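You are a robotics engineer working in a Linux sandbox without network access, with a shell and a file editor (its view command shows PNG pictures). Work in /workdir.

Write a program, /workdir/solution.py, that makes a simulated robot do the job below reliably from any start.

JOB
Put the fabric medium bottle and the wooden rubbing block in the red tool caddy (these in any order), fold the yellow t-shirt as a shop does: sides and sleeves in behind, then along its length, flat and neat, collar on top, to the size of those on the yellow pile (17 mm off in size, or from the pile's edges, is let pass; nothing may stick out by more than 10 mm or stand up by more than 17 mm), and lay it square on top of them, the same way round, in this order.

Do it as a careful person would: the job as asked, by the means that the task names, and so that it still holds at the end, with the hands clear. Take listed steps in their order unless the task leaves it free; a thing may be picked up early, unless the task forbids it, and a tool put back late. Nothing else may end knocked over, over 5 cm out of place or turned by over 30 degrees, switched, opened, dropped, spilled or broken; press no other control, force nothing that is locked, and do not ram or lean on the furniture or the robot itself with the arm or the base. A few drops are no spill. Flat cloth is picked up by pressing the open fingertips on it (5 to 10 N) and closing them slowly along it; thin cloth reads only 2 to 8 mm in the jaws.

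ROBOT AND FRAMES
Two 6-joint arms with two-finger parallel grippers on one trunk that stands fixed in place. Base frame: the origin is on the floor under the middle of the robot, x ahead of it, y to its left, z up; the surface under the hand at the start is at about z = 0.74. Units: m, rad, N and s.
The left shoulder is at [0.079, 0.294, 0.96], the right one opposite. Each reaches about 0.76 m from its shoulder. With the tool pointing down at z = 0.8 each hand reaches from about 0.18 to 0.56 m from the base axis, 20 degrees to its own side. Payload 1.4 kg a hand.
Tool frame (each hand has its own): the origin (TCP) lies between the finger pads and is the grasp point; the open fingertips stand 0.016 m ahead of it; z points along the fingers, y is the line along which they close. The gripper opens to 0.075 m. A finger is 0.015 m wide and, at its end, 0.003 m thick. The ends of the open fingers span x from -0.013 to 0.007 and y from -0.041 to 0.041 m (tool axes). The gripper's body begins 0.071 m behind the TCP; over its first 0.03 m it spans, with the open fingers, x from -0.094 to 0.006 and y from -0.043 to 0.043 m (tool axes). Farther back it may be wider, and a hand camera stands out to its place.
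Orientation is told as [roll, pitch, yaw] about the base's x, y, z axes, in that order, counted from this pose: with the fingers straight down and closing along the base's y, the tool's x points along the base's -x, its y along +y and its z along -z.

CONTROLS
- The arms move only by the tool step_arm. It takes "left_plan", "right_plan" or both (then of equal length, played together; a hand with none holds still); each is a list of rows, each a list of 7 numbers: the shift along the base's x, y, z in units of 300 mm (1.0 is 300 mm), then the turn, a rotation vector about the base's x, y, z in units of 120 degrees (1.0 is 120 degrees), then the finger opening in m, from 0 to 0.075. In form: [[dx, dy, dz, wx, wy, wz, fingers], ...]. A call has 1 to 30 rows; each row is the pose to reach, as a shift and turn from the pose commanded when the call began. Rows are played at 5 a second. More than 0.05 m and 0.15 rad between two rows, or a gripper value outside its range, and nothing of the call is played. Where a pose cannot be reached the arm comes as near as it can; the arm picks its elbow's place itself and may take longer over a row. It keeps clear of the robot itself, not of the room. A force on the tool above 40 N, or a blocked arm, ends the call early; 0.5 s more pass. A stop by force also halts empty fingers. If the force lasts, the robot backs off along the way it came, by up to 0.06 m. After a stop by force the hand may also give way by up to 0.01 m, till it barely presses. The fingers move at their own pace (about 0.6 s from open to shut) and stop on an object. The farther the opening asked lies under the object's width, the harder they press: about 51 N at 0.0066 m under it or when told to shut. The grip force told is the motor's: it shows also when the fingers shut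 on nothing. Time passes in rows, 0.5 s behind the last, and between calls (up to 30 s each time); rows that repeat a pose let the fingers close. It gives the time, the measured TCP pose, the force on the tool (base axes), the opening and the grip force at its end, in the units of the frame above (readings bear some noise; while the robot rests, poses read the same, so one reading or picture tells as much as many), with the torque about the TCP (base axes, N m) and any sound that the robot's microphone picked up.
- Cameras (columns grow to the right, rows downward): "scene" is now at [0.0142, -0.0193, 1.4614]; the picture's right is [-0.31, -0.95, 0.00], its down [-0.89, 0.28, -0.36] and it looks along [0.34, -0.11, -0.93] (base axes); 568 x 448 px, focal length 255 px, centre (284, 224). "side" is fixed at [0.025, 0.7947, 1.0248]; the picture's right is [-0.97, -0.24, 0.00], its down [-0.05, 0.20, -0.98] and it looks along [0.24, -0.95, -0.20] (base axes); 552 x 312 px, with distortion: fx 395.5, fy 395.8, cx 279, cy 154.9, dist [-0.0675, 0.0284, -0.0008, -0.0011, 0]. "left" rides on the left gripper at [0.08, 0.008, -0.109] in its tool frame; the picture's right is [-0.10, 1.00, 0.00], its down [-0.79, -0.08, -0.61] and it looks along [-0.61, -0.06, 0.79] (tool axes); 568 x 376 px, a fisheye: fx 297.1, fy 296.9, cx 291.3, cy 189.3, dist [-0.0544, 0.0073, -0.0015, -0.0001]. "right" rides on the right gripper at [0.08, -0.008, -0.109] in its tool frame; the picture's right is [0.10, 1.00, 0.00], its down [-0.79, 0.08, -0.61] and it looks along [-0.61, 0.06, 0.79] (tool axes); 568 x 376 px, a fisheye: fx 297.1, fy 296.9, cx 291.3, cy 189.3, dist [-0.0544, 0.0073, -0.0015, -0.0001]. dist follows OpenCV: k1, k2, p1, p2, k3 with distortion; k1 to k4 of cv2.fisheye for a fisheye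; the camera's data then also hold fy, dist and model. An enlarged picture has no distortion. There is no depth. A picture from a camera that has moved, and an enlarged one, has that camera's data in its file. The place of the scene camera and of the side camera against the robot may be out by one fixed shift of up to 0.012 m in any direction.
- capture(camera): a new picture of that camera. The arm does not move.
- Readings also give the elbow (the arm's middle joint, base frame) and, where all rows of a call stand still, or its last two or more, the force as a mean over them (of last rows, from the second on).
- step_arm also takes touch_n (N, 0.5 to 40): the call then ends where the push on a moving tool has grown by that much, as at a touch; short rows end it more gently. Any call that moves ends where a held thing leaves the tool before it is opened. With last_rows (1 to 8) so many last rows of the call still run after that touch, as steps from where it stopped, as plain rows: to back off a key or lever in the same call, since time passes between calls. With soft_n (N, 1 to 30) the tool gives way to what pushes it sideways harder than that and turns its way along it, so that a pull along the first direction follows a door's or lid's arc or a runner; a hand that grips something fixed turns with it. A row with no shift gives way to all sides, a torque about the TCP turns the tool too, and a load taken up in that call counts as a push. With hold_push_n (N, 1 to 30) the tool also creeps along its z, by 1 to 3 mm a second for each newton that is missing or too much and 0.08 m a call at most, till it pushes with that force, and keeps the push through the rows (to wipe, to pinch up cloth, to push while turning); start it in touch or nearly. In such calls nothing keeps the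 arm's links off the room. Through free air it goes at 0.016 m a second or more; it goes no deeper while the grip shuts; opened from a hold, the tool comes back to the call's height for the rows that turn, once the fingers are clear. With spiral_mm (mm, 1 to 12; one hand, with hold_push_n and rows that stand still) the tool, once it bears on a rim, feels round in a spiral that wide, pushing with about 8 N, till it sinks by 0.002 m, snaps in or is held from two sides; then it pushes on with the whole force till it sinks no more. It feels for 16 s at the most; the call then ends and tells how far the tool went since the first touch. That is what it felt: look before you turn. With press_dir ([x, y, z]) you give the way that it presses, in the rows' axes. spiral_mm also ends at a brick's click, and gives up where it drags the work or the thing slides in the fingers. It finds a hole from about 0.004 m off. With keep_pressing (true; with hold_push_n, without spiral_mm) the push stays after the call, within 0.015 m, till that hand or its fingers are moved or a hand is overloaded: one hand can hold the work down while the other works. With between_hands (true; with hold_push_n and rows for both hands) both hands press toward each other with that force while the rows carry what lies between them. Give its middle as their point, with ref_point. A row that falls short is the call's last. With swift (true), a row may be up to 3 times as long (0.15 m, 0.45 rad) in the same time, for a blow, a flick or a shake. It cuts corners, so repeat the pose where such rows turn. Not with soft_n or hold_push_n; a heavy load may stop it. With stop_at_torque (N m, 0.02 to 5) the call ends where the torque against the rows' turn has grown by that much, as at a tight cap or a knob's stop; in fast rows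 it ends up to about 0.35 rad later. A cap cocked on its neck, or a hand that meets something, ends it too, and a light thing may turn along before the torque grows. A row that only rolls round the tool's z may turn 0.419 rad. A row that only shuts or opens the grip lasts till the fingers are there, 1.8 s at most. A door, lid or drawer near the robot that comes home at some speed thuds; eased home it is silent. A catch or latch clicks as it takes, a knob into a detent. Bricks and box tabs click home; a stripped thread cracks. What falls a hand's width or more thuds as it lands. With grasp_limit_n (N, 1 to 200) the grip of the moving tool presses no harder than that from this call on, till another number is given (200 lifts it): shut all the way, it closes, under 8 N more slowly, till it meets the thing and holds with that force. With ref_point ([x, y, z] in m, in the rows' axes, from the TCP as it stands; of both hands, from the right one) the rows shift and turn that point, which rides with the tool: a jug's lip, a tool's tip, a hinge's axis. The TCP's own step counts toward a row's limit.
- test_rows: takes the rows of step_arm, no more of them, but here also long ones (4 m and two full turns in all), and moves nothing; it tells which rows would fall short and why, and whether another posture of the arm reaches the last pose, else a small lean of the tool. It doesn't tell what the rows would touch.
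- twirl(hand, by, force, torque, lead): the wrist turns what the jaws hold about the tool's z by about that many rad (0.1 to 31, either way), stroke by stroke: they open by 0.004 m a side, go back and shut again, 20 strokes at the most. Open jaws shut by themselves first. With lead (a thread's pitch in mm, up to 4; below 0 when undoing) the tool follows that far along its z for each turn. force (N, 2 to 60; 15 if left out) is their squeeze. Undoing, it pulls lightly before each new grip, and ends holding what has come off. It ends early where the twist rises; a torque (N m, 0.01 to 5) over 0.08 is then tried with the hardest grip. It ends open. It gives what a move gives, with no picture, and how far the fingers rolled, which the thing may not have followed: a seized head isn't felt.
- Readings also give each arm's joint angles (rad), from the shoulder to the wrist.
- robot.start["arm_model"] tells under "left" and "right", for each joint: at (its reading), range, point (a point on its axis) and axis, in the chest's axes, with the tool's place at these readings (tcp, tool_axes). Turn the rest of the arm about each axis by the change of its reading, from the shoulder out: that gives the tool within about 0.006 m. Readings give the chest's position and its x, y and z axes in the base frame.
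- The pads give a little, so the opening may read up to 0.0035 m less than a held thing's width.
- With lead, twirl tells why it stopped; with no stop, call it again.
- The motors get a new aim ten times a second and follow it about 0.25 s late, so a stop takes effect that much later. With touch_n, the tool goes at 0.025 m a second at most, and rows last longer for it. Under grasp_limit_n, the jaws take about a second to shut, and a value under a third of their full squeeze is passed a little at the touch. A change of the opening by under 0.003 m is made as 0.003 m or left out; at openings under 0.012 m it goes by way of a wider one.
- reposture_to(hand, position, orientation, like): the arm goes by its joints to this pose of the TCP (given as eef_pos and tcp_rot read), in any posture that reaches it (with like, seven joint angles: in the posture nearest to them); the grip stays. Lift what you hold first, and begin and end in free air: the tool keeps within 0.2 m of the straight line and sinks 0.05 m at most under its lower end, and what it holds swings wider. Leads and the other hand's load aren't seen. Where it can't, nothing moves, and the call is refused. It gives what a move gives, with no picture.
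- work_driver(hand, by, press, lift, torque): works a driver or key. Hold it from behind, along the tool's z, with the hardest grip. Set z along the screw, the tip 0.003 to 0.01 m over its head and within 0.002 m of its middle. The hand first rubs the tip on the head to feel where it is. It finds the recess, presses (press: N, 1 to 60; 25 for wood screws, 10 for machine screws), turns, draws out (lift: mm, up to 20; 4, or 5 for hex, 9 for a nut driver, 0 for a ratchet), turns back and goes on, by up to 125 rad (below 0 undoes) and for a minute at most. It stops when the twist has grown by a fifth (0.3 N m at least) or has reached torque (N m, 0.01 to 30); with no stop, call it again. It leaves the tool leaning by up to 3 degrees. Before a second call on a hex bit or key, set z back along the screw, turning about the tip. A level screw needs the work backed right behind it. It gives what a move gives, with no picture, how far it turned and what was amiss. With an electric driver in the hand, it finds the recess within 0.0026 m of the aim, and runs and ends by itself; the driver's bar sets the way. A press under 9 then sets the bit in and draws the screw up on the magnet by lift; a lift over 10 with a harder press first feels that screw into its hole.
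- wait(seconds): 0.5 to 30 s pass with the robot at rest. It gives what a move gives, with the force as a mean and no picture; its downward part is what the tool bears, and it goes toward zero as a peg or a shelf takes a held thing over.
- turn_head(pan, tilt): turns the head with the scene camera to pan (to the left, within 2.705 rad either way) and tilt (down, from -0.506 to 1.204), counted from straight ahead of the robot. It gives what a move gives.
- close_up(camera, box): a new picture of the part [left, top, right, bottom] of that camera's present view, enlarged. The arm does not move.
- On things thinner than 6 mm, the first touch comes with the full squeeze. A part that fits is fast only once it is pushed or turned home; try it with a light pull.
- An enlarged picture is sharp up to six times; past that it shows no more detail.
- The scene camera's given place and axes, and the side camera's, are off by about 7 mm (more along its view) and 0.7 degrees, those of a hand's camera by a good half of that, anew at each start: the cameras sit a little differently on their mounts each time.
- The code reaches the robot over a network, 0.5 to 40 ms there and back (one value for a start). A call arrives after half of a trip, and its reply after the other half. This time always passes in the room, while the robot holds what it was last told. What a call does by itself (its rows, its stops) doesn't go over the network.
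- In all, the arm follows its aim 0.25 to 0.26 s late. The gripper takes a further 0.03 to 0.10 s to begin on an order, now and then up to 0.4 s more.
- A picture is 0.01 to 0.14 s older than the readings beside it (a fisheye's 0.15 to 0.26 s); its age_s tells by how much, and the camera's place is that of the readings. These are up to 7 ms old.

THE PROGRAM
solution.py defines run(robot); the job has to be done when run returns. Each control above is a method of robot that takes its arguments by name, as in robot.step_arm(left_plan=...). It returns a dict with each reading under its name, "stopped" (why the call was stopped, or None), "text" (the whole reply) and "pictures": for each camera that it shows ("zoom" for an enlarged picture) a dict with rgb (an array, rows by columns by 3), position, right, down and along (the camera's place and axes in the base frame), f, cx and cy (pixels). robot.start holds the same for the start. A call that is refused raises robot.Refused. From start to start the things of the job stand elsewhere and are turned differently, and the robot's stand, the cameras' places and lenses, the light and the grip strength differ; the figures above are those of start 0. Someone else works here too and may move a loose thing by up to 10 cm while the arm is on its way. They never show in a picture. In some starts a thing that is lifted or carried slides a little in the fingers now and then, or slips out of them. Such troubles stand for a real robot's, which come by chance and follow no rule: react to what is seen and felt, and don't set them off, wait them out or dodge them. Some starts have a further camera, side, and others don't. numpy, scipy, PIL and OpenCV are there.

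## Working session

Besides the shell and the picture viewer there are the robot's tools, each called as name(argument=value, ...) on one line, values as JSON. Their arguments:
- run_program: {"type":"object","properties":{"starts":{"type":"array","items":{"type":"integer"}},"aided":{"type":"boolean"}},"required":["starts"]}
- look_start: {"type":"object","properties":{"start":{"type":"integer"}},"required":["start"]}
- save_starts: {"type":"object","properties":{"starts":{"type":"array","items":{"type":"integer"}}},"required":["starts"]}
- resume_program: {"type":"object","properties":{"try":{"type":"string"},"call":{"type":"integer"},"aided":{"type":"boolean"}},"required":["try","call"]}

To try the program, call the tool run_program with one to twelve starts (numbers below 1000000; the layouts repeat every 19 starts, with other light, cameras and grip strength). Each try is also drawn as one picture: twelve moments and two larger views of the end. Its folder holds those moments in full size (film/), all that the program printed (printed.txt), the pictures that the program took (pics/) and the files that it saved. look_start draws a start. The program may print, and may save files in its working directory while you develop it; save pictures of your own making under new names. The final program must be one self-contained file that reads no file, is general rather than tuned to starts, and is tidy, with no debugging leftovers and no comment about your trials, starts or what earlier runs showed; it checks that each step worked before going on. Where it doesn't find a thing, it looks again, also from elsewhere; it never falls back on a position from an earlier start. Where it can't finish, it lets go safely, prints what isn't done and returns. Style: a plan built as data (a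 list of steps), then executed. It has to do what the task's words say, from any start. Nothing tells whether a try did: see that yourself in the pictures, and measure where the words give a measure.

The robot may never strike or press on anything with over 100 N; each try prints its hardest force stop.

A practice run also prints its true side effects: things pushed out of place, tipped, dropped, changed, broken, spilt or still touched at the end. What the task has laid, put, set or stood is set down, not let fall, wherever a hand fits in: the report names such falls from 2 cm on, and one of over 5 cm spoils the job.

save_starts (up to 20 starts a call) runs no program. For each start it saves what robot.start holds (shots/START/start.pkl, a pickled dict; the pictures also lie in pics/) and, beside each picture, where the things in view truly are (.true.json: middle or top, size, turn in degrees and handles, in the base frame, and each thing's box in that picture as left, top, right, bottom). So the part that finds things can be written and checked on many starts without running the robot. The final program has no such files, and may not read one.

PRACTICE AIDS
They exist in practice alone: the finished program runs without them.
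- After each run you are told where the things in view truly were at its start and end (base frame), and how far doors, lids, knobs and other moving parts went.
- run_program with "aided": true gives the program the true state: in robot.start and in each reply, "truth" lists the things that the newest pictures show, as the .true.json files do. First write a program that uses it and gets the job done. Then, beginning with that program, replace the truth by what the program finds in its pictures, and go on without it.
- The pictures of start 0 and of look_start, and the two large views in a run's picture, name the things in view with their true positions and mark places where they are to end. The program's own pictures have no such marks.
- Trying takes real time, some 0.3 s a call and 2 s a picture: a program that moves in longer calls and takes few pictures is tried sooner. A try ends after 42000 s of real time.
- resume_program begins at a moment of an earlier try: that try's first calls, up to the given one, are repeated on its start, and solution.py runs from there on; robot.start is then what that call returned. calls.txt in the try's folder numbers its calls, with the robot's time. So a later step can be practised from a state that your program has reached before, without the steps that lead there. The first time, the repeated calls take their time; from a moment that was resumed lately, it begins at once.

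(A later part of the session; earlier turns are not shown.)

View /workdir/dev/t.png

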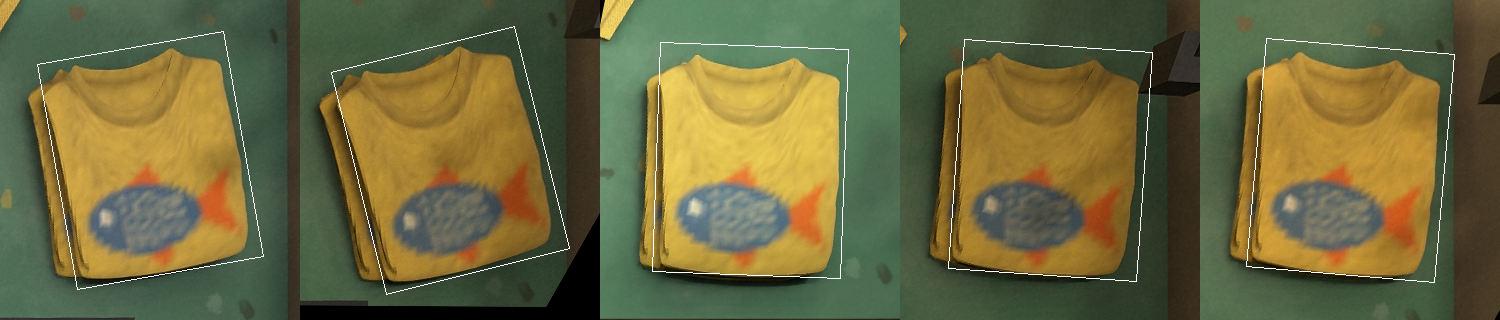

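```bash
cd /workdir && ls && cat dev/kin.py && cat dev/lib.py
```

```text
dev
pics
runs
shots
solution.py
start0
import numpy as np
from scipy.spatial.transform import Rotation as Rot
DOWN=np.diag([-1.,1.,-1.])
def rot(yaw=0.,pitch=0.,roll=0.):
    """yaw about base z; pitch>0 leans finger tips outward (toward tool's body side)"""
    return (Rot.from_euler('z',yaw)*Rot.from_euler('y',-pitch)*Rot.from_euler('x',roll)).as_matrix()@DOWN
LO=np.array([-2.583,-1.536,0.035,-1.536,0.035,-2.059]);HI=np.array([3.019,2.059,3.054,1.536,3.107,2.059])
def ik(side,p,R):
    s=1 if side=='left' else -1
    w=np.asarray(p)+R@np.array([-0.044,0,-0.1663])-np.array([0.06,0.3*s,0.96])
    az=np.arctan2(w[1],w[0]); r=np.hypot(w[0],w[1])-0.02
    M=Rot.from_euler('z',-az).as_matrix()@R@DOWN
    # M = Ry(a) Rx(b) Rz(c)
    a,b,c=Rot.from_matrix(M).as_euler('YXZ')
    r4=r+0.074*np.sin(a); z4=w[2]+0.074*np.cos(a)
    L1=0.264;L2=np.hypot(0.245,0.06);d=np.hypot(r4,z4)
    slack=L1+L2-d
    ce=np.clip((d*d-L1*L1-L2*L2)/(2*L1*L2),-1,1);e=np.arccos(ce)
    q2=np.arctan2(r4,z4)-np.arctan2(L2*np.sin(e),L1+L2*np.cos(e))
    q3=e+np.arctan2(0.06,0.245)
    q4=a+np.pi-q2-q3
    q=np.array([-s*az,q2,q3,q4,np.pi/2+s*b,s*c])
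    return q,slack,float(min((q-LO).min(),(HI-q).min()))
if __name__=='__main__':
    import pickle
    d=pickle.load(open('shots/0/start.pkl','rb'))
    for side in('left','right'):
        R=Rot.from_euler('xyz',d[side+'_tcp_rot']).as_matrix()@DOWN
        print(ik(side,d[side+'_eef_pos'],R),d[side+'_joint angles'])
    # reach map: max x for each y, for tool yaw/pitch
    print('right hand, z=0.756; x range per y')
    for yaw,pitch in [(0,0),(0,20),(0,35),(90,0),(90,25),(90,-25),(-90,0),(-90,25),(-90,-25),(180,0),(180,-30),(45,30),(30,35)]:
        out=[]
        for y in np.arange(-0.7,0.31,0.1):
            ok=[x for x in np.arange(0.15,0.85,0.005) if (lambda r:r[1]>0.008 and r[2]>0.03)(ik('right',[x,y,0.756],rot(np.radians(yaw),np.radians(pitch))))]
            out.append('%.2f-%.2f'%(min(ok),max(ok)) if ok else '    -    ')
        print('%4d %3d '%(yaw,pitch),' '.join(out))
    print('         ',' '.join('%9.1f'%y for y in np.arange(-0.7,0.31,0.1)))
import numpy as np, time, os, re, builtins
from scipy.spatial.transform import Rotation as Rot
from kin import ik, rot, DOWN
from cam import project
np.set_printoptions(precision=4,suppress=True,linewidth=150)
D=np.radians
SIDES=('left','right')
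LOG=open('log.txt','a',buffering=1)
def print(*a): builtins.print(*a,file=LOG)
START=int(re.findall(r'start(\d+)',os.getcwd())[0]) if 'start' in os.getcwd() else -1
TIP=np.array([-0.003,0,0.016])
class Bot:
    """poses are (fingertip point, rotation, opening)"""
    def __init__(s,robot):
        s.r=robot; s.last=robot.start
        s.cmd={h:s.pose(h) for h in SIDES}
        s.w={h:min(0.075,s.last[h+'_width']) for h in SIDES}
        s.t0=time.time(); s.T={}; s.note(robot.start)
    def note(s,r):
        for t in r.get('truth') or []:
            n=t['name']
            if 'folded' in n: n='pile' if t['centre'][2]>0.76 else 'pile0'
            s.T[n]=t
    def pose(s,h):
        R=Rot.from_euler('xyz',s.last[h+'_tcp_rot']).as_matrix()@DOWN
        return np.array(s.last[h+'_eef_pos'])+R@TIP,R
    def rows(s,h,path):
        p0,R0=s.cmd[h]
        return [list((p-R@TIP-p0+R0@TIP)/0.3)+list(Rot.from_matrix(R@R0.T).as_rotvec()/D(120))+[float(w)] for p,R,w in path]
    def say(s,tag,hs=SIDES):
        l=s.last
        for h in hs:
            p,R=s.pose(h)
            print(f"{tag} t={l['clock']} rt={time.time()-s.t0:.0f} {h[0]} p={p} e={np.round((p-s.cmd[h][0])*1000).astype(int)} re={np.round(np.degrees(Rot.from_matrix(R@s.cmd[h][1].T).as_rotvec()),1)} F={l[h+'_wrist_force']} w={l[h+'_width']} g={l[h+'_gripper_force']}")
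    def play(s,paths,tag='',**kw):
        n=len(next(iter(paths.values())))
        k=-(-n//30); size=-(-n//k)
        for i in range(0,n,size):
            part={h:p[i:i+size] for h,p in paths.items()}
            s.last=s.r.step_arm(**{h+'_plan':s.rows(h,p) for h,p in part.items()},**kw)
            extra=[t for t in s.last['text'].split('\n') if not t.startswith(('clock','left_','right_','chest','head')) and 'joints allow' not in t]
            why=' '.join(extra)
            m=re.search(r'row (\d+)',why)
            for h,p in part.items():
                j=int(m.group(1))-1 if m else len(p)-1
                j=min(j,len(p)-1)
                a=p[j-1] if j else s.cmd[h]; q=p[j]
                s.w[h]=q[2]
                if 'measured one' in why: s.cmd[h]=s.pose(h)
                elif "row's line" in why:
                    d=p[-1][0]-s.cmd[h][0]
                    f=(s.pose(h)[0]-a[0])@d/max(d@d,1e-12)
                    s.cmd[h]=(a[0]+f*d,q[1])
                else: s.cmd[h]=(np.array(q[0]),q[1])
            s.say(tag,paths)
            if extra: print('   ',extra)
            if 'hold_push_n' in kw:
                for h in paths: s.cmd[h][0][2]=s.pose(h)[0][2]-0.006
            if m: return False
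        return True
    def sync(s,hs=SIDES):
        for h in hs: s.cmd[h]=s.pose(h)
    def line(s,ways,speed=0.04,turn=0.12,nmin=1):
        cur={h:(s.cmd[h][0],s.cmd[h][1],s.w[h]) for h in ways}
        out={h:[] for h in ways}
        for k in range(len(next(iter(ways.values())))):
            nxt={}
            n=nmin
            for h in ways:
                w=tuple(ways[h][k])+(None,)*3
                nxt[h]=(np.array(w[0],float) if w[0] is not None else cur[h][0], w[1] if w[1] is not None else cur[h][1], w[2] if w[2] is not None else cur[h][2])
                n=max(n,int(np.ceil(np.linalg.norm(nxt[h][0]-cur[h][0])/speed-1e-9)),int(np.ceil(Rot.from_matrix(nxt[h][1]@cur[h][1].T).magnitude()/turn-1e-9)))
            for h in ways:
                rv=Rot.from_matrix(nxt[h][1]@cur[h][1].T).as_rotvec()
                for i in range(1,n+1):
                    f=i/n
                    out[h].append((cur[h][0]+f*(nxt[h][0]-cur[h][0]),Rot.from_rotvec(rv*f).as_matrix()@cur[h][1],nxt[h][2]))
            cur=nxt
        return out
    def go(s,tag='',speed=0.045,turn=0.14,nmin=1,kw={},**ways):
        ways={h:(w if isinstance(w,list) else [w]) for h,w in ways.items()}
        paths=s.line(ways,speed,turn,nmin)
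        for h,p in paths.items():
            bad=[i for i,q in enumerate(p) if not ok(h,q[0],q[1],0.0,0.0)]
            if bad: print('  IK BAD',tag,h,bad,len(p))
        return s.play(paths,tag,**kw)
    def fix(s,goal,n=1,tol=0.002):
        """goal {h:(p,R)}: correct measured pose"""
        for _ in range(n):
            e={h:goal[h][0]-s.pose(h)[0] for h in goal}
            if max(np.linalg.norm(v) for v in e.values())<tol: break
            s.go('fix',**{h:(s.cmd[h][0]+e[h],goal[h][1]@s.pose(h)[1].T@s.cmd[h][1]) for h in goal})
    def cap(s,c):
        r=s.r.capture(camera=c); s.note(r); return r['pictures'][c]
    def shirt(s): return s.T['yellow t-shirt']
def ok(h,p,R,slack=0.012,marg=0.05):
    q,s,m=ik(h,np.asarray(p)-R@TIP,R); return s>slack and m>marg
def lean(yaw,az=0.,tilt=0.):
    return Rot.from_rotvec(np.array([np.sin(az),-np.cos(az),0])*tilt).as_matrix()@rot(yaw)
def base_az(h,p): return np.arctan2(p[1]-(0.3 if h=='left' else -0.3),p[0]-0.06)
def reach(h,p,yaw,tmin=0):
    az=base_az(h,p)
    for t in range(tmin,70,1):
        R=lean(yaw,az,D(t))
        if ok(h,p,R): return R
    print('UNREACHABLE',h,p,yaw); return lean(yaw,az,D(30))
PARK=dict(left=([0.38,0.42,1.12],rot(D(15),D(60)),None),right=([0.42,-0.36,1.22],rot(D(-10),D(78)),None))
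def look(b,box,z=0.76):
    uv=project(b.scene,[[x,y,z] for x in box[:2] for y in box[2:]])
    r=b.r.close_up(camera='scene',box=[int(v) for v in list(np.maximum(uv.min(0),0))+list(np.minimum(uv.max(0),[568,448]))])
    b.note(r); t=b.shirt(); print('SHIRT',{k:t[k] for k in('centre','own_corners','neck','top_z','lies_open')}); return r['pictures']['zoom']
def rz(a): return np.array([[np.cos(a),-np.sin(a)],[np.sin(a),np.cos(a)]])
def RZ(a): return Rot.from_euler('z',a).as_matrix()
def P3(p,z): return np.array([p[0],p[1],z])
def begin(b):
    b.go('park',**PARK)
    b.r.turn_head(pan=-0.15,tilt=1.0)
    b.scene=b.cap('scene')
def clear_things(b):
    T=b.T
    cad=np.array(T['red tool caddy']['centre'])
    h='left'
    for name,dst,zg in (('fabric medium bottle',cad[:2]+[-0.05,0.025],0.778),('wooden rubbing block',cad[:2]+[0.035,0.0],0.746)):
        p=P3(T[name]['centre'],zg); blk='block' in name
        yaw=D(T[name]['yaw']+90) if blk else base_az(h,p)*0.7
        yd=0 if blk else D(-10)
        q=P3(dst,zg+0.004); up=np.array([0,0,0.075])
        for t in range(0,45):
            R=rot(yaw,D(t)); Rd=rot(yd,D(t))
            if all(ok(h,a+u,r) for a,r in((p,R),(q,Rd)) for u in(0,up*1.3)): break
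        c=lambda R:R@np.array([-0.003,0,0.016])*[1,1,0]
        p=p+c(R); q=q+c(Rd)
        b.go('over',left=[(p+up*1.3,R,0.075 if not blk else 0.062)])
        b.go('in',left=(p+[0,0,0.003],R),speed=0.03)
        b.go('grip',left=(None,None,0.0),kw=dict(grasp_limit_n=25))
        b.go('carry',left=[(p+up,R),(q+up,Rd),(q+[0,0,0.015],Rd)],speed=0.03)
        b.go('set',left=(q-[0,0,0.012],Rd),speed=0.006,kw=dict(touch_n=5))
        b.go('open',left=[(None,None,0.056)])
        b.go('up',left=[(q+up*1.3,Rd)])
    b.go('lim',left=(None,None,0.0),kw=dict(grasp_limit_n=200))
DN=dict(press_dir=[0,0,-1])
def frame(b):
    t=b.shirt(); c=np.array(t['own_corners'])[:,:2]; n=np.array(t['neck'][:2])
    o=(c[0]+c[1])/2; u=(n-o)/np.linalg.norm(n-o)
    return o,u,np.array([-u[1],u[0]])
def away(b,hs,up=0.06):
    b.go('away',**{h:[(b.cmd[h][0]+[0,0,up],reach(h,b.cmd[h][0]+[0,0,up],yaw_of(b.cmd[h][1])) if not ok(h,b.cmd[h][0]+[0,0,up],b.cmd[h][1]) else None),PARK[h]] for h in hs})
    b.sync(hs)
def yaw_of(R): return np.arctan2(-R[0,1],R[1,1])
def spin(b,pts,C1,ang=-90,N=22,push=5):
    o,u,v=frame(b); C0=o+0.225*u
    y0=dict(left=D(0),right=D(20))
    def pose(h,f,z):
        a=D(ang)*f
        C=np.array([C0[0]+(C1[0]-C0[0])*f**2,C0[1]+(C1[1]-C0[1])*min(1,2*f)])
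        p=P3(C+rz(a)@((pts[h][0]-0.225)*u+pts[h][1]*v),z)
        return p,reach(h,p,y0[h]+a),0.0
    b.go('hover',**{h:[pose(h,0,0.86),pose(h,0,0.753)] for h in SIDES})
    b.go('press',nmin=7,kw=dict(hold_push_n=push,**DN),left=(None,),right=(None,))
    b.play({h:[pose(h,f,b.cmd[h][0][2]) for f in (1-np.cos(np.linspace(0,np.pi,N+1)[1:]))/4+np.linspace(0,1,N+1)[1:]/2] for h in SIDES},'spin',hold_push_n=push,**DN)
    away(b,SIDES)
def pinch(b,goal,w=0.03,push=6,rows=1,zc=0.742):
    b.go('hover',**{h:[(P3(p,zc+0.09),R if ok(h,P3(p,zc+0.09),R) else reach(h,P3(p,zc+0.09),yaw_of(R)),w),(P3(p,zc+0.012),R,w)] for h,(p,R) in goal.items()})
    b.fix({h:(P3(p,zc+0.009),R) for h,(p,R) in goal.items()},2)
    b.go('press',nmin=6,kw=dict(hold_push_n=push,**DN),**{h:(None,) for h in goal})
    b.go('close',kw=dict(hold_push_n=push,**DN),**{h:[(None,None,w*(1-(i+1)/rows)) for i in range(rows)] for h in goal})
def side_fold(b,A,B,A1,B1,out,H=0.2,w=0.03,rows=1,taut=0.008,roll=(0,30,30,0),back=0.19,zend=0.008,speed=0.025,snap=False):
    """A: left hand's point, B: right hand's; A1,B1 where they end; out: unit vector toward flap"""
    pts=dict(left=(A,A1),right=(B,B1))
    d0=(B-A)/np.linalg.norm(B-A); d1=(B1-A1)/np.linalg.norm(B1-A1)
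    y0=np.arctan2(d0[1],d0[0]); y1=np.arctan2(d1[1],d1[0])
    ways={}; goal={}
    for h,(p,q) in pts.items():
        t=d1*taut/2*(1 if h=='right' else -1)
        top=q-out*back+t
        W=[(P3(p,0.742),y0,0),(P3(p+t+(top-p)*0.1,0.742+0.035),y0,roll[0]),(P3(top,0.742+H),y1,roll[1]),(P3(q+t-out*0.05,0.742+0.052),y1,roll[2]),(P3(q+t,0.742+zend),y1,roll[3])]
        for pt in sorted(range(-35,36),key=abs):
            Rs=[Rot.from_rotvec(np.r_[d1,0]*D(r)).as_matrix()@rot(y,D(pt)) for _,y,r in W]
            if all(ok(h,a[0],R) for a,R in zip(W,Rs)): break
        else: print('NO PITCH',h)
        print('pitch',h,pt)
        goal[h]=(p,Rs[0]); ways[h]=[(a[0],R) for a,R in zip(W,Rs)][1:]
    pinch(b,goal,w,rows=rows)
    if snap:
        b.go('lift',speed=speed,**{h:w_[:2] for h,w_ in ways.items()})
        b.cap('scene'); b.cap('side')
        b.go('lay',speed=speed,**{h:w_[2:] for h,w_ in ways.items()})
    else: b.go('fold',speed=speed,**ways)
    b.go('open',**{h:(b.cmd[h][0]+P3(out*0.008,0),None,0.022) for h in SIDES})
    b.go('off',**{h:(b.cmd[h][0]+P3(out*0.008,0.03),) for h in SIDES})
    away(b,SIDES,0.04)
def U(a): return np.array([np.cos(a),np.sin(a)])
def RY(t): return Rot.from_euler('y',-D(t)).as_matrix()
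def piles(b,tag=''):
    print('PILE',tag,[(b.T[k]['centre'],b.T[k]['yaw']) for k in('pile','pile0') if k in b.T])
    return np.array(b.T['pile']['centre'][:2]),D(b.T['pile']['yaw']+90)
def press_spin(b,C0,a0,C1,a1,d=0.11,N=18,push=5,yaw=-45):
    def pose(h,f,z):
        a=a0+(a1-a0)*f
        p=P3(C0+(C1-C0)*f+U(a)*d*(1 if h=='right' else -1),z)
        return p,reach(h,p,D(yaw)+a-a0),0.0
    b.go('hover',**{h:[pose(h,0,0.86),pose(h,0,0.756)] for h in SIDES})
    b.go('press',nmin=7,kw=dict(hold_push_n=push,**DN),left=(None,),right=(None,))
    b.play({h:[pose(h,f,b.cmd[h][0][2]) for f in np.linspace(0,1,N+1)[1:]] for h in SIDES},'spin',hold_push_n=push,**DN)
    away(b,SIDES)
```

```bash
cd /workdir && cat dev/see.py && cat dev/cam.py && cat solution.py && ls runs && nproc && free -g
```

```text
import cv2
import numpy as np
from scipy import ndimage, optimize
from scipy.spatial.transform import Rotation as Rot

TABLE_Z = 0.74
CLOTH_Z = 0.743

class View:
    """A picture with its camera."""
    def __init__(self, picture):
        self.rgb = np.asarray(picture["rgb"])
        self.position = np.array(picture["position"], float)
        self.axes = np.array([picture[k] for k in ("right", "down", "along")], float)
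        self.focal = np.array([picture["f"], picture.get("fy", picture["f"])], float)
        self.centre = np.array([picture["cx"], picture["cy"]], float)
        self.fisheye = picture["dist"] if picture.get("model") == "fisheye" else None
        self.logs = np.log(cv2.GaussianBlur(self.rgb.astype(np.float32), (0, 0), 0.9) + 4)

    def moved(self, shift, turn, about=None):
        import copy
        other = copy.copy(self)
        about = self.position if about is None else about
        R = Rot.from_rotvec(turn).as_matrix()
        other.position = about + R @ (self.position - about) + shift
        other.axes = self.axes @ R.T
        return other

    def _lens(self, angle):
        return angle * (1 + sum(k * angle ** (2 * i + 2) for i, k in enumerate(self.fisheye)))

    def project(self, points):
        q = (np.asarray(points, float) - self.position) @ self.axes.T
        if self.fisheye is None:
            return self.centre + self.focal * q[..., :2] / np.maximum(q[..., 2:], 1e-4)
        r = np.linalg.norm(q[..., :2], axis=-1, keepdims=True) + 1e-12
        return self.centre + self.focal * q[..., :2] / r * self._lens(np.minimum(np.arctan2(r, q[..., 2:]), 1.6))

    def rays(self, pixels):
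        a = (np.asarray(pixels, float) - self.centre) / self.focal
        if self.fisheye is None:
            return np.concatenate([a, np.ones_like(a[..., :1])], -1) @ self.axes
        r = np.linalg.norm(a, axis=-1, keepdims=True) + 1e-12
        table = np.linspace(0, 1.6, 400)
        angle = np.interp(r, self._lens(table), table)
        return np.concatenate([a / r * np.sin(angle), np.cos(angle)], -1) @ self.axes

    def ground(self, pixels, z):
        d = self.rays(pixels)
        return self.position[:2] + d[..., :2] * (z - self.position[2]) / np.minimum(d[..., 2:], -1e-3)

    @property
    def redness(self): return self.logs[..., 0] - self.logs[..., 1]
    @property
    def yellowness(self): return self.logs[..., 1] - self.logs[..., 2]

    def green(self): return (self.redness < -0.13) & (self.yellowness > 0.05)
    def yellow(self): return (self.yellowness > 0.58) & (self.redness > -0.05) & (self.redness < 0.5)

    def cloth_edges(self):
        """Sub-pixel points where yellow meets the green table."""
        level = self.logs[..., 0] - self.logs[..., 2] - 0.5
        near = lambda mask: cv2.dilate(mask.astype(np.uint8), np.ones((7, 7), np.uint8)) > 0
        keep = near(self.green()) & near(cv2.erode(self.yellow().astype(np.uint8), np.ones((3, 3), np.uint8)))
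        found = []
        for step in ((0, 1), (1, 0)):
            a, b = level[:-1, :-1], level[step[0]:level.shape[0] - 1 + step[0], step[1]:level.shape[1] - 1 + step[1]]
            rows, cols = np.nonzero((a * b < 0) & keep[:-1, :-1])
            f = a[rows, cols] / (a[rows, cols] - b[rows, cols])
            found.append(np.stack([cols + f * step[1], rows + f * step[0]], -1) + 0.5)
        return np.concatenate(found)

def rz(a): return np.array([[np.cos(a),-np.sin(a)],[np.sin(a),np.cos(a)]])
def outline_distance(points, polygon):
    a = polygon; d = np.roll(polygon, -1, 0) - a
    rel = points[:, None] - a
    t = np.clip((rel * d).sum(-1) / (d * d).sum(-1), 0, 1)
    off = rel - t[..., None] * d
    dist = np.linalg.norm(off, axis=-1); k = dist.argmin(1); i = np.arange(len(points))
    return dist[i, k] * np.sign(off[i, k, 0] * d[k, 1] - off[i, k, 1] * d[k, 0])
HALF=np.array([(0,.1665),(.2605,.1665),(.2463,.2037),(.336,.26),(.345,.255),(.398,.1645),(.4263,.0943),(.4364,.0683),(.4496,.0544),(.438,.035),(.434,0)])
def full(h): return np.vstack([h*[1,-1],h[-2::-1]])
from scipy.spatial import cKDTree
def dense(polygon, step=0.002):
    ends = np.roll(polygon, -1, 0)
    return np.vstack([np.linspace(a, b, max(1, int(np.linalg.norm(b - a) / step)), endpoint=False) for a, b in zip(polygon, ends)])
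def lift(points, z): return np.concatenate([points, np.full(points.shape[:-1] + (1,), z)], -1)
def register(view, edges, contour, about, spread=(0.008, 0.04), noise=4.0, start=None):
    """Rigid correction of a camera that lays a closed 3-D contour on the edge points seen."""
    prior = 1 / np.repeat(spread, 3)
    x = np.zeros(6) if start is None else start.copy()
    along = np.roll(contour, -1, 0) - np.roll(contour, 1, 0)
    along *= 0.001 / (np.linalg.norm(along, axis=1, keepdims=True) + 1e-9)
    for scale in (20, 14, 10, 7, 5, 3.5, 2.5, 2, 2, 2):
        now = view.moved(x[:3], x[3:], about)
        pixels = now.project(contour)
        gap, k = cKDTree(pixels).query(edges)
        tangent = now.project(contour[k] + along[k]) - pixels[k]
        normal = tangent[:, ::-1] * [1, -1] / (np.linalg.norm(tangent, axis=1, keepdims=True) + 1e-9)
        miss = ((edges - pixels[k]) * normal).sum(1)
        J = np.stack([((view.moved((x + d)[:3], (x + d)[3:], about).project(contour[k]) - pixels[k]) * normal).sum(1) / 1e-4
                      for d in np.eye(6) * 1e-4], 1)
        w = 1 / (1 + (np.maximum(np.abs(miss), gap - 4) / scale) ** 2) ** 2 / noise ** 2
        H = J.T @ (J * w[:, None]) + np.diag(prior ** 2)
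        x += np.linalg.solve(H, J.T @ (w * miss) - prior ** 2 * x)
    return x, np.mean((np.abs(miss) < 2.5) & (gap < 6)), np.sqrt(np.diag(np.linalg.inv(H)))
import numpy as np, cv2, json
def load(png):
    d=json.load(open(png[:-4]+'.json')); d={k:(np.array(v) if isinstance(v,list) else v) for k,v in d.items()}
    d['rgb']=cv2.imread(png)[:,:,::-1].copy(); return d
def project(c,P):
    Q=(np.asarray(P,float)-c['position'])@np.array([c['right'],c['down'],c['along']]).T
    x,y,z=Q[...,0],Q[...,1],Q[...,2]
    m=c.get('model')
    if m=='fisheye':
        r=np.hypot(x,y)+1e-12;t=np.arctan2(r,z);k=c['dist'];t2=t*t
        s=t*(1+t2*(k[0]+t2*(k[1]+t2*(k[2]+t2*k[3]))))/r; s=np.where(t<1.5,s,1e3/r);a,b=x*s,y*s
    else:
        z=np.maximum(z,1e-4);a,b=x/z,y/z
        if m=='radial':
            k=c['dist'];r2=a*a+b*b;g=1+k[0]*r2+k[1]*r2*r2
            a,b=a*g+2*k[2]*a*b+k[3]*(r2+2*a*a),b*g+k[2]*(r2+2*b*b)+2*k[3]*a*b
    return np.stack([c['cx']+c['f']*a,c['cy']+c.get('fy',c['f'])*b],-1)
def ortho(c,x0,x1,y0,y1,z=0.742,res=0.002):
    X,Y=np.meshgrid(np.arange(x1,x0,-res),np.arange(y1,y0,-res),indexing='ij')
    uv=project(c,np.stack([X,Y,np.full_like(X,z)],-1)).astype(np.float32)-0.5
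    return cv2.remap(c['rgb'],uv[...,0],uv[...,1],cv2.INTER_LINEAR)
def grid(im,x1,y1,res,step=0.1):
    im=im.copy()
    for x in np.arange(np.floor(x1/step)*step,x1-im.shape[0]*res,-step):
        r=int(round((x1-x)/res));im[r:r+1,::3]=255;cv2.putText(im,'%.2f'%x,(0,r-2),0,0.4,(255,255,255),1)
    for y in np.arange(np.floor(y1/step)*step,y1-im.shape[1]*res,-step):
        r=int(round((y1-y)/res));im[::3,r:r+1]=255;cv2.putText(im,'%.2f'%y,(r+2,10),0,0.4,(255,255,255),1)
    return im
import sys; sys.path.insert(0,'/workdir/dev')
from lib import *
from lib import print
EXP={1:(0.03,6),6:(0.045,6),10:(0.06,6),20:(0.045,11),25:(0.045,3),3:(0.06,11)}
def run(robot):
    b=Bot(robot); w,push=EXP[START]
    begin(b)
    o,u,v=frame(b)
    Ls=[(0.018,0.12),(0.035,-0.03),(0.018,0.045),(0.035,0.09)]
    Rs=[(0.40,0.094),(0.40,-0.094),(0.385,-0.02),(0.37,0.05)]
    for k,(l,r) in enumerate(zip(Ls,Rs)):
        A=o+l[0]*u+l[1]*v; B=o+r[0]*u+r[1]*v
        pl=[t for t in sorted(range(-35,30),key=lambda t:abs(t+(25 if A[0]<0.235 else 0))) if ok('left',P3(A,0.742),rot(0,D(t)))][0]
        pr=[t for t in range(20,60) if ok('right',P3(B,0.742),rot(0,D(t))) and ok('right',P3(B,0.78),rot(0,D(t)))][0]
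        goal=dict(left=(A,rot(0,D(pl))),right=(B,rot(0,D(pr))))
        b.go('hover',**{h:[(P3(p,0.83 if k==0 else 0.785),R if k or h=='left' else rot(0,D(pr+8)),w),(P3(p,0.757),R,w)] for h,(p,R) in goal.items()})
        b.fix({h:(P3(p,0.753),R) for h,(p,R) in goal.items()},2)
        m0={h:np.array(b.last[h+'_moment']) for h in SIDES}
        b.cap('left'); b.cap('right')
        b.go('press',nmin=7,kw=dict(hold_push_n=push,**DN),left=(None,),right=(None,))
        m1={h:np.array(b.last[h+'_moment']) for h in SIDES}
        b.go('close',kw=dict(hold_push_n=push,**DN),left=(None,None,0.0),right=(None,None,0.0))
        ww={h:b.last[h+'_width'] for h in SIDES}
        b.cap('left'); b.cap('right')
        print('RES',w,push,k,l,pl,ww['left'],m0['left'][0],m1['left'][0],'|',r,pr,ww['right'],m0['right'][0],m1['right'][0])
        b.go('open',kw=dict(hold_push_n=3,**DN),left=(None,None,w),right=(None,None,w))
        b.go('up',**{h:(b.cmd[h][0]+[0,0,0.04],) for h in SIDES})
    away(b,SIDES,0.02); look(b,[0.15,0.75,-0.5,0.15])
002_start1
003_start0
004_start0
005_start0
005_start1
005_start2
005_start3
005_start4
005_start5
005_start6
005_start7
005_start8
005_start9
006_start0
006_start2
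006_start21
006_start23
006_start4
006_start42
007_start0
007_start10
007_start2
007_start21
007_start23
007_start4
008_start10
009_start10
010_start10
011_start1
011_start10
011_start20
011_start25
011_start3
011_start6
2
               total        used        free      shared  buff/cache   available
Mem:               3           0           3           0           0           3
Swap:              0           0           0
```

View /workdir/start0/pics/000_scene.png

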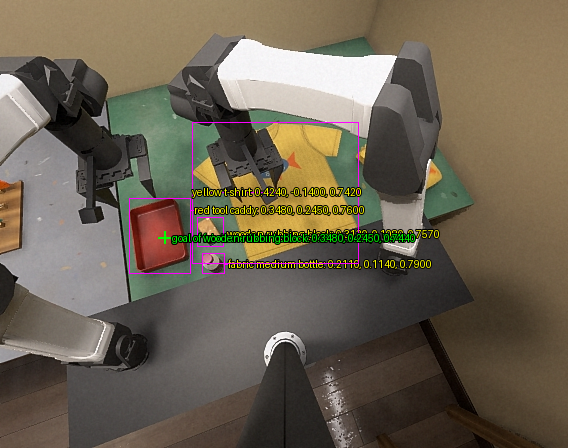

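```bash
cd /workdir && ls runs/010_start10 runs/010_start10/pics runs/007_start10 runs/007_start10/pics runs/005_start0/pics runs/011_start1/pics; cat runs/010_start10/log.txt | tail -40; cat dev/grid.py dev/sheet.py; ls dev
```

```text
runs/005_start0/pics:
000_left.json
000_left.png
000_right.json
000_right.png
000_scene.json
000_scene.png
000_side.json
000_side.png
003_scene.json
003_scene.png
004_zoom.json
004_zoom.png
005_zoom.json
005_zoom.png
006_zoom.json
006_zoom.png

runs/007_start10:
calls.txt
film
film.png
log.txt
pics
printed.txt
solution.py

runs/007_start10/pics:
000_left.json
000_left.png
000_right.json
000_right.png
000_scene.json
000_scene.png
000_side.json
000_side.png
003_scene.json
003_scene.png
029_zoom.json
029_zoom.png
038_scene.json
038_scene.png
039_side.json
039_side.png
045_zoom.json
045_zoom.png
054_scene.json
054_scene.png
055_side.json
055_side.png
061_zoom.json
061_zoom.png

runs/010_start10:
calls.txt
film
film.png
log.txt
pics
printed.txt
solution.py

runs/010_start10/pics:
065_zoom.json
065_zoom.png
066_scene.json
066_scene.png
067_side.json
067_side.png
074_zoom.json
074_zoom.png
080_scene.json
080_scene.png
081_side.json
081_side.png
082_right.json
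082_right.png
084_zoom.json
084_zoom.png
089_zoom.json
089_zoom.png
090_side.json
090_side.png

runs/011_start1/pics:
000_left.json
000_left.png
000_right.json
000_right.png
000_scene.json
000_scene.png
000_side.json
000_side.png
003_scene.json
003_scene.png
008_left.json
008_left.png
009_right.json
009_right.png
013_left.json
013_left.png
014_right.json
014_right.png
['fabric medium bottle', 'tool caddy', 'wooden rubbing block', 'yellow t-shirt', 'red tool caddy']
PILE start [([0.368, -0.542, 0.771], -95)]
hover t=96.3 rt=10 l p=[ 0.3836 -0.0492  0.7647] e=[0 1 9] re=[-0.4 -0.4  1.4] F=[-7.4, 7.9, 1.5] w=0.0 g=43.9
hover t=96.3 rt=10 r p=[ 0.3772 -0.2684  0.7648] e=[-5  2  9] re=[-0.7 -0.6  2. ] F=[0.1, 0.1, 1.9] w=0.0 g=44.2
press t=98.2 rt=45 l p=[ 0.3857 -0.0515  0.7488] e=[ 2 -1 -7] re=[-0.8 -0.6  1.4] F=[-6.0, 5.4, 1.7] w=0.0 g=44.1
press t=98.2 rt=45 r p=[ 0.383  -0.2688  0.7517] e=[ 1  1 -4] re=[-0.6 -1.8  1.9] F=[-0.1, -0.2, 1.9] w=0.0 g=43.4
spin t=102.6 rt=164 l p=[ 0.3289 -0.0059  0.7441] e=[-1 -6  1] re=[-0.7 -0.5 -0.1] F=[2.2, -0.3, 8.5] w=0.0 g=43.5
spin t=102.6 rt=164 r p=[ 0.5485 -0.0074  0.7508] e=[-2 -7  5] re=[-1.1  0.5  0.6] F=[-3.8, -2.5, 12.9] w=0.0 g=44.4
away t=106.2 rt=191 l p=[0.3756 0.42   1.1172] e=[-4  0 -3] re=[-1.5 -0.3  2.5] F=[-2.7, -1.3, -3.4] w=0.0 g=43.5
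away t=106.2 rt=191 r p=[ 0.4228 -0.36    1.2212] e=[3 0 1] re=[-2.5 -1.8  0.8] F=[0.8, 0.4, -2.4] w=0.0 g=43.9
SHIRT {'centre': [0.45, -0.017, 0.747], 'own_corners': [[0.246, 0.075, 0.742], [0.23, -0.004, 0.741], [0.556, 0.022, 0.741], [0.55, -0.079, 0.745]], 'neck': [0.641, -0.046, 0.742], 'top_z': 0.77, 'lies_open': 0.52}
over t=109.5 rt=200 r p=[ 0.361  -0.5345  0.7949] e=[-7  7  0] re=[ 2.1  0.4 -0.3] F=[-0.7, 0.4, 1.5] w=0.06 g=0.1
press t=111.5 rt=207 r p=[ 0.365  -0.5378  0.7808] e=[ -3   4 -14] re=[ 1.6 -0.5 -0.4] F=[-0.6, 0.4, 6.8] w=0.06 g=0.0
drag t=112.4 rt=212 r p=[ 0.3672 -0.524   0.7793] e=[-1 -2  4] re=[ 0.3 -0.9 -0.3] F=[1.1, -6.3, 8.0] w=0.06 g=0.0
up t=113.3 rt=217 r p=[ 0.3689 -0.5231  0.8331] e=[ 1 -1  0] re=[ 0.3 -1.1 -0.4] F=[1.4, -1.2, -2.9] w=0.06 g=0.0
PILE after top drag [([0.37, -0.532, 0.771], -95.0), ([0.38, -0.534, 0.75], -97.0)]
behind t=115.7 rt=226 r p=[ 0.3539 -0.6617  0.7554] e=[-4  5  5] re=[ 1.3 -1.  -0.5] F=[-0.5, 0.2, 2.6] w=0.075 g=0.1
pull t=119.5 rt=245 r p=[ 0.3887 -0.3512  0.7549] e=[-1 -1  5] re=[-0.5 -1.4  0.5] F=[-5.4, -2.1, 3.5] w=0.075 g=0.0
back t=120.8 rt=249 r p=[ 0.3946 -0.3741  0.8514] e=[5 1 1] re=[ 0.3 -2.7 -0.8] F=[1.8, -0.1, -2.0] w=0.075 g=0.1
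away t=124.0 rt=256 r p=[ 0.4158 -0.3603  1.2209] e=[-4  0  1] re=[ 2.5  1.  -1.3] F=[-1.7, 2.0, -4.0] w=0.075 g=0.1
SHIRT {'centre': [0.45, -0.017, 0.747], 'own_corners': [[0.246, 0.075, 0.742], [0.23, -0.004, 0.741], [0.556, 0.022, 0.741], [0.55, -0.079, 0.745]], 'neck': [0.641, -0.046, 0.742], 'top_z': 0.77, 'lies_open': 0.52}
PILE in [([0.382, -0.238, 0.771], -86.0), ([0.38, -0.534, 0.75], -97.0)]
strip [0.238  0.0355] -11.432913924939319
import sys,glob,cv2,numpy as np,os
# usage: grid.py RUN kinds [W] [starts]
run=sys.argv[1]; kinds=sys.argv[2].split(','); W=int(sys.argv[3]) if len(sys.argv)>3 else 330
ds=sorted(d for r in run.split(',') for d in glob.glob('/workdir/runs/%s_*'%r))
if len(sys.argv)>4: ds=[d for d in ds if d.split('start')[-1] in sys.argv[4].split(',')]
H=int(W*0.79);rows=[]
for d in ds:
    fs=[f for f in sorted(glob.glob(d+'/pics/*.png')) if not os.path.basename(f).startswith('000') and any(k in os.path.basename(f) for k in kinds)]
    ims=[]
    for f in fs:
        im=cv2.imread(f);k=min(W/im.shape[1],H/im.shape[0]);im=cv2.resize(im,None,fx=k,fy=k,interpolation=cv2.INTER_AREA)
        o=np.zeros((H,W,3),np.uint8);o[:im.shape[0],:im.shape[1]]=im[:H,:W]
        cv2.putText(o,os.path.basename(d)+' '+os.path.basename(f)[:-4],(3,12),0,0.4,(255,255,255),1);ims.append(o)
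    rows.append(ims)
n=max(map(len,rows))
rows=[r+[np.zeros((H,W,3),np.uint8)]*(n-len(r)) for r in rows]
cv2.imwrite('/workdir/dev/t.png',np.vstack([np.hstack(r) for r in rows]) if n>=len(rows) or n*W>1100 else np.hstack([np.vstack(r) for r in rows]))
import sys,glob,cv2,numpy as np,os
run=sys.argv[1]; 
if not os.path.isdir(run): run=sorted(glob.glob('/workdir/runs/%s*'%run))[-1]
cols=int(sys.argv[2]) if len(sys.argv)>2 else 3
sel=sys.argv[3:]
fs=[f for f in sorted(glob.glob(run+'/pics/*.png')) if not os.path.basename(f).startswith('000')]
if sel: fs=[f for f in fs if any(s in os.path.basename(f) for s in sel)]
W=min(568,1700//cols);H=int(W*0.72)
ims=[]
for f in fs:
    im=cv2.imread(f);k=min(W/im.shape[1],H/im.shape[0]);im=cv2.resize(im,None,fx=k,fy=k,interpolation=cv2.INTER_AREA)
    o=np.zeros((H,W,3),np.uint8);o[:im.shape[0],:im.shape[1]]=im[:H,:W]
    cv2.putText(o,os.path.basename(f)[:-4],(3,15),0,0.5,(255,255,255),1);ims.append(o)
while len(ims)%cols: ims.append(ims[0]*0)
cv2.imwrite('/workdir/dev/t.png',np.vstack([np.hstack(ims[i:i+cols]) for i in range(0,len(ims),cols)]))
print(len(fs))
__pycache__
an1.py
an2.py
an3.py
an4.py
cam.py
dry.py
grid.py
kin.py
kin0.py
lib.py
m_a.png
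m_b.png
mock.py
mont.py
see.py
sheet.py
t.png
```

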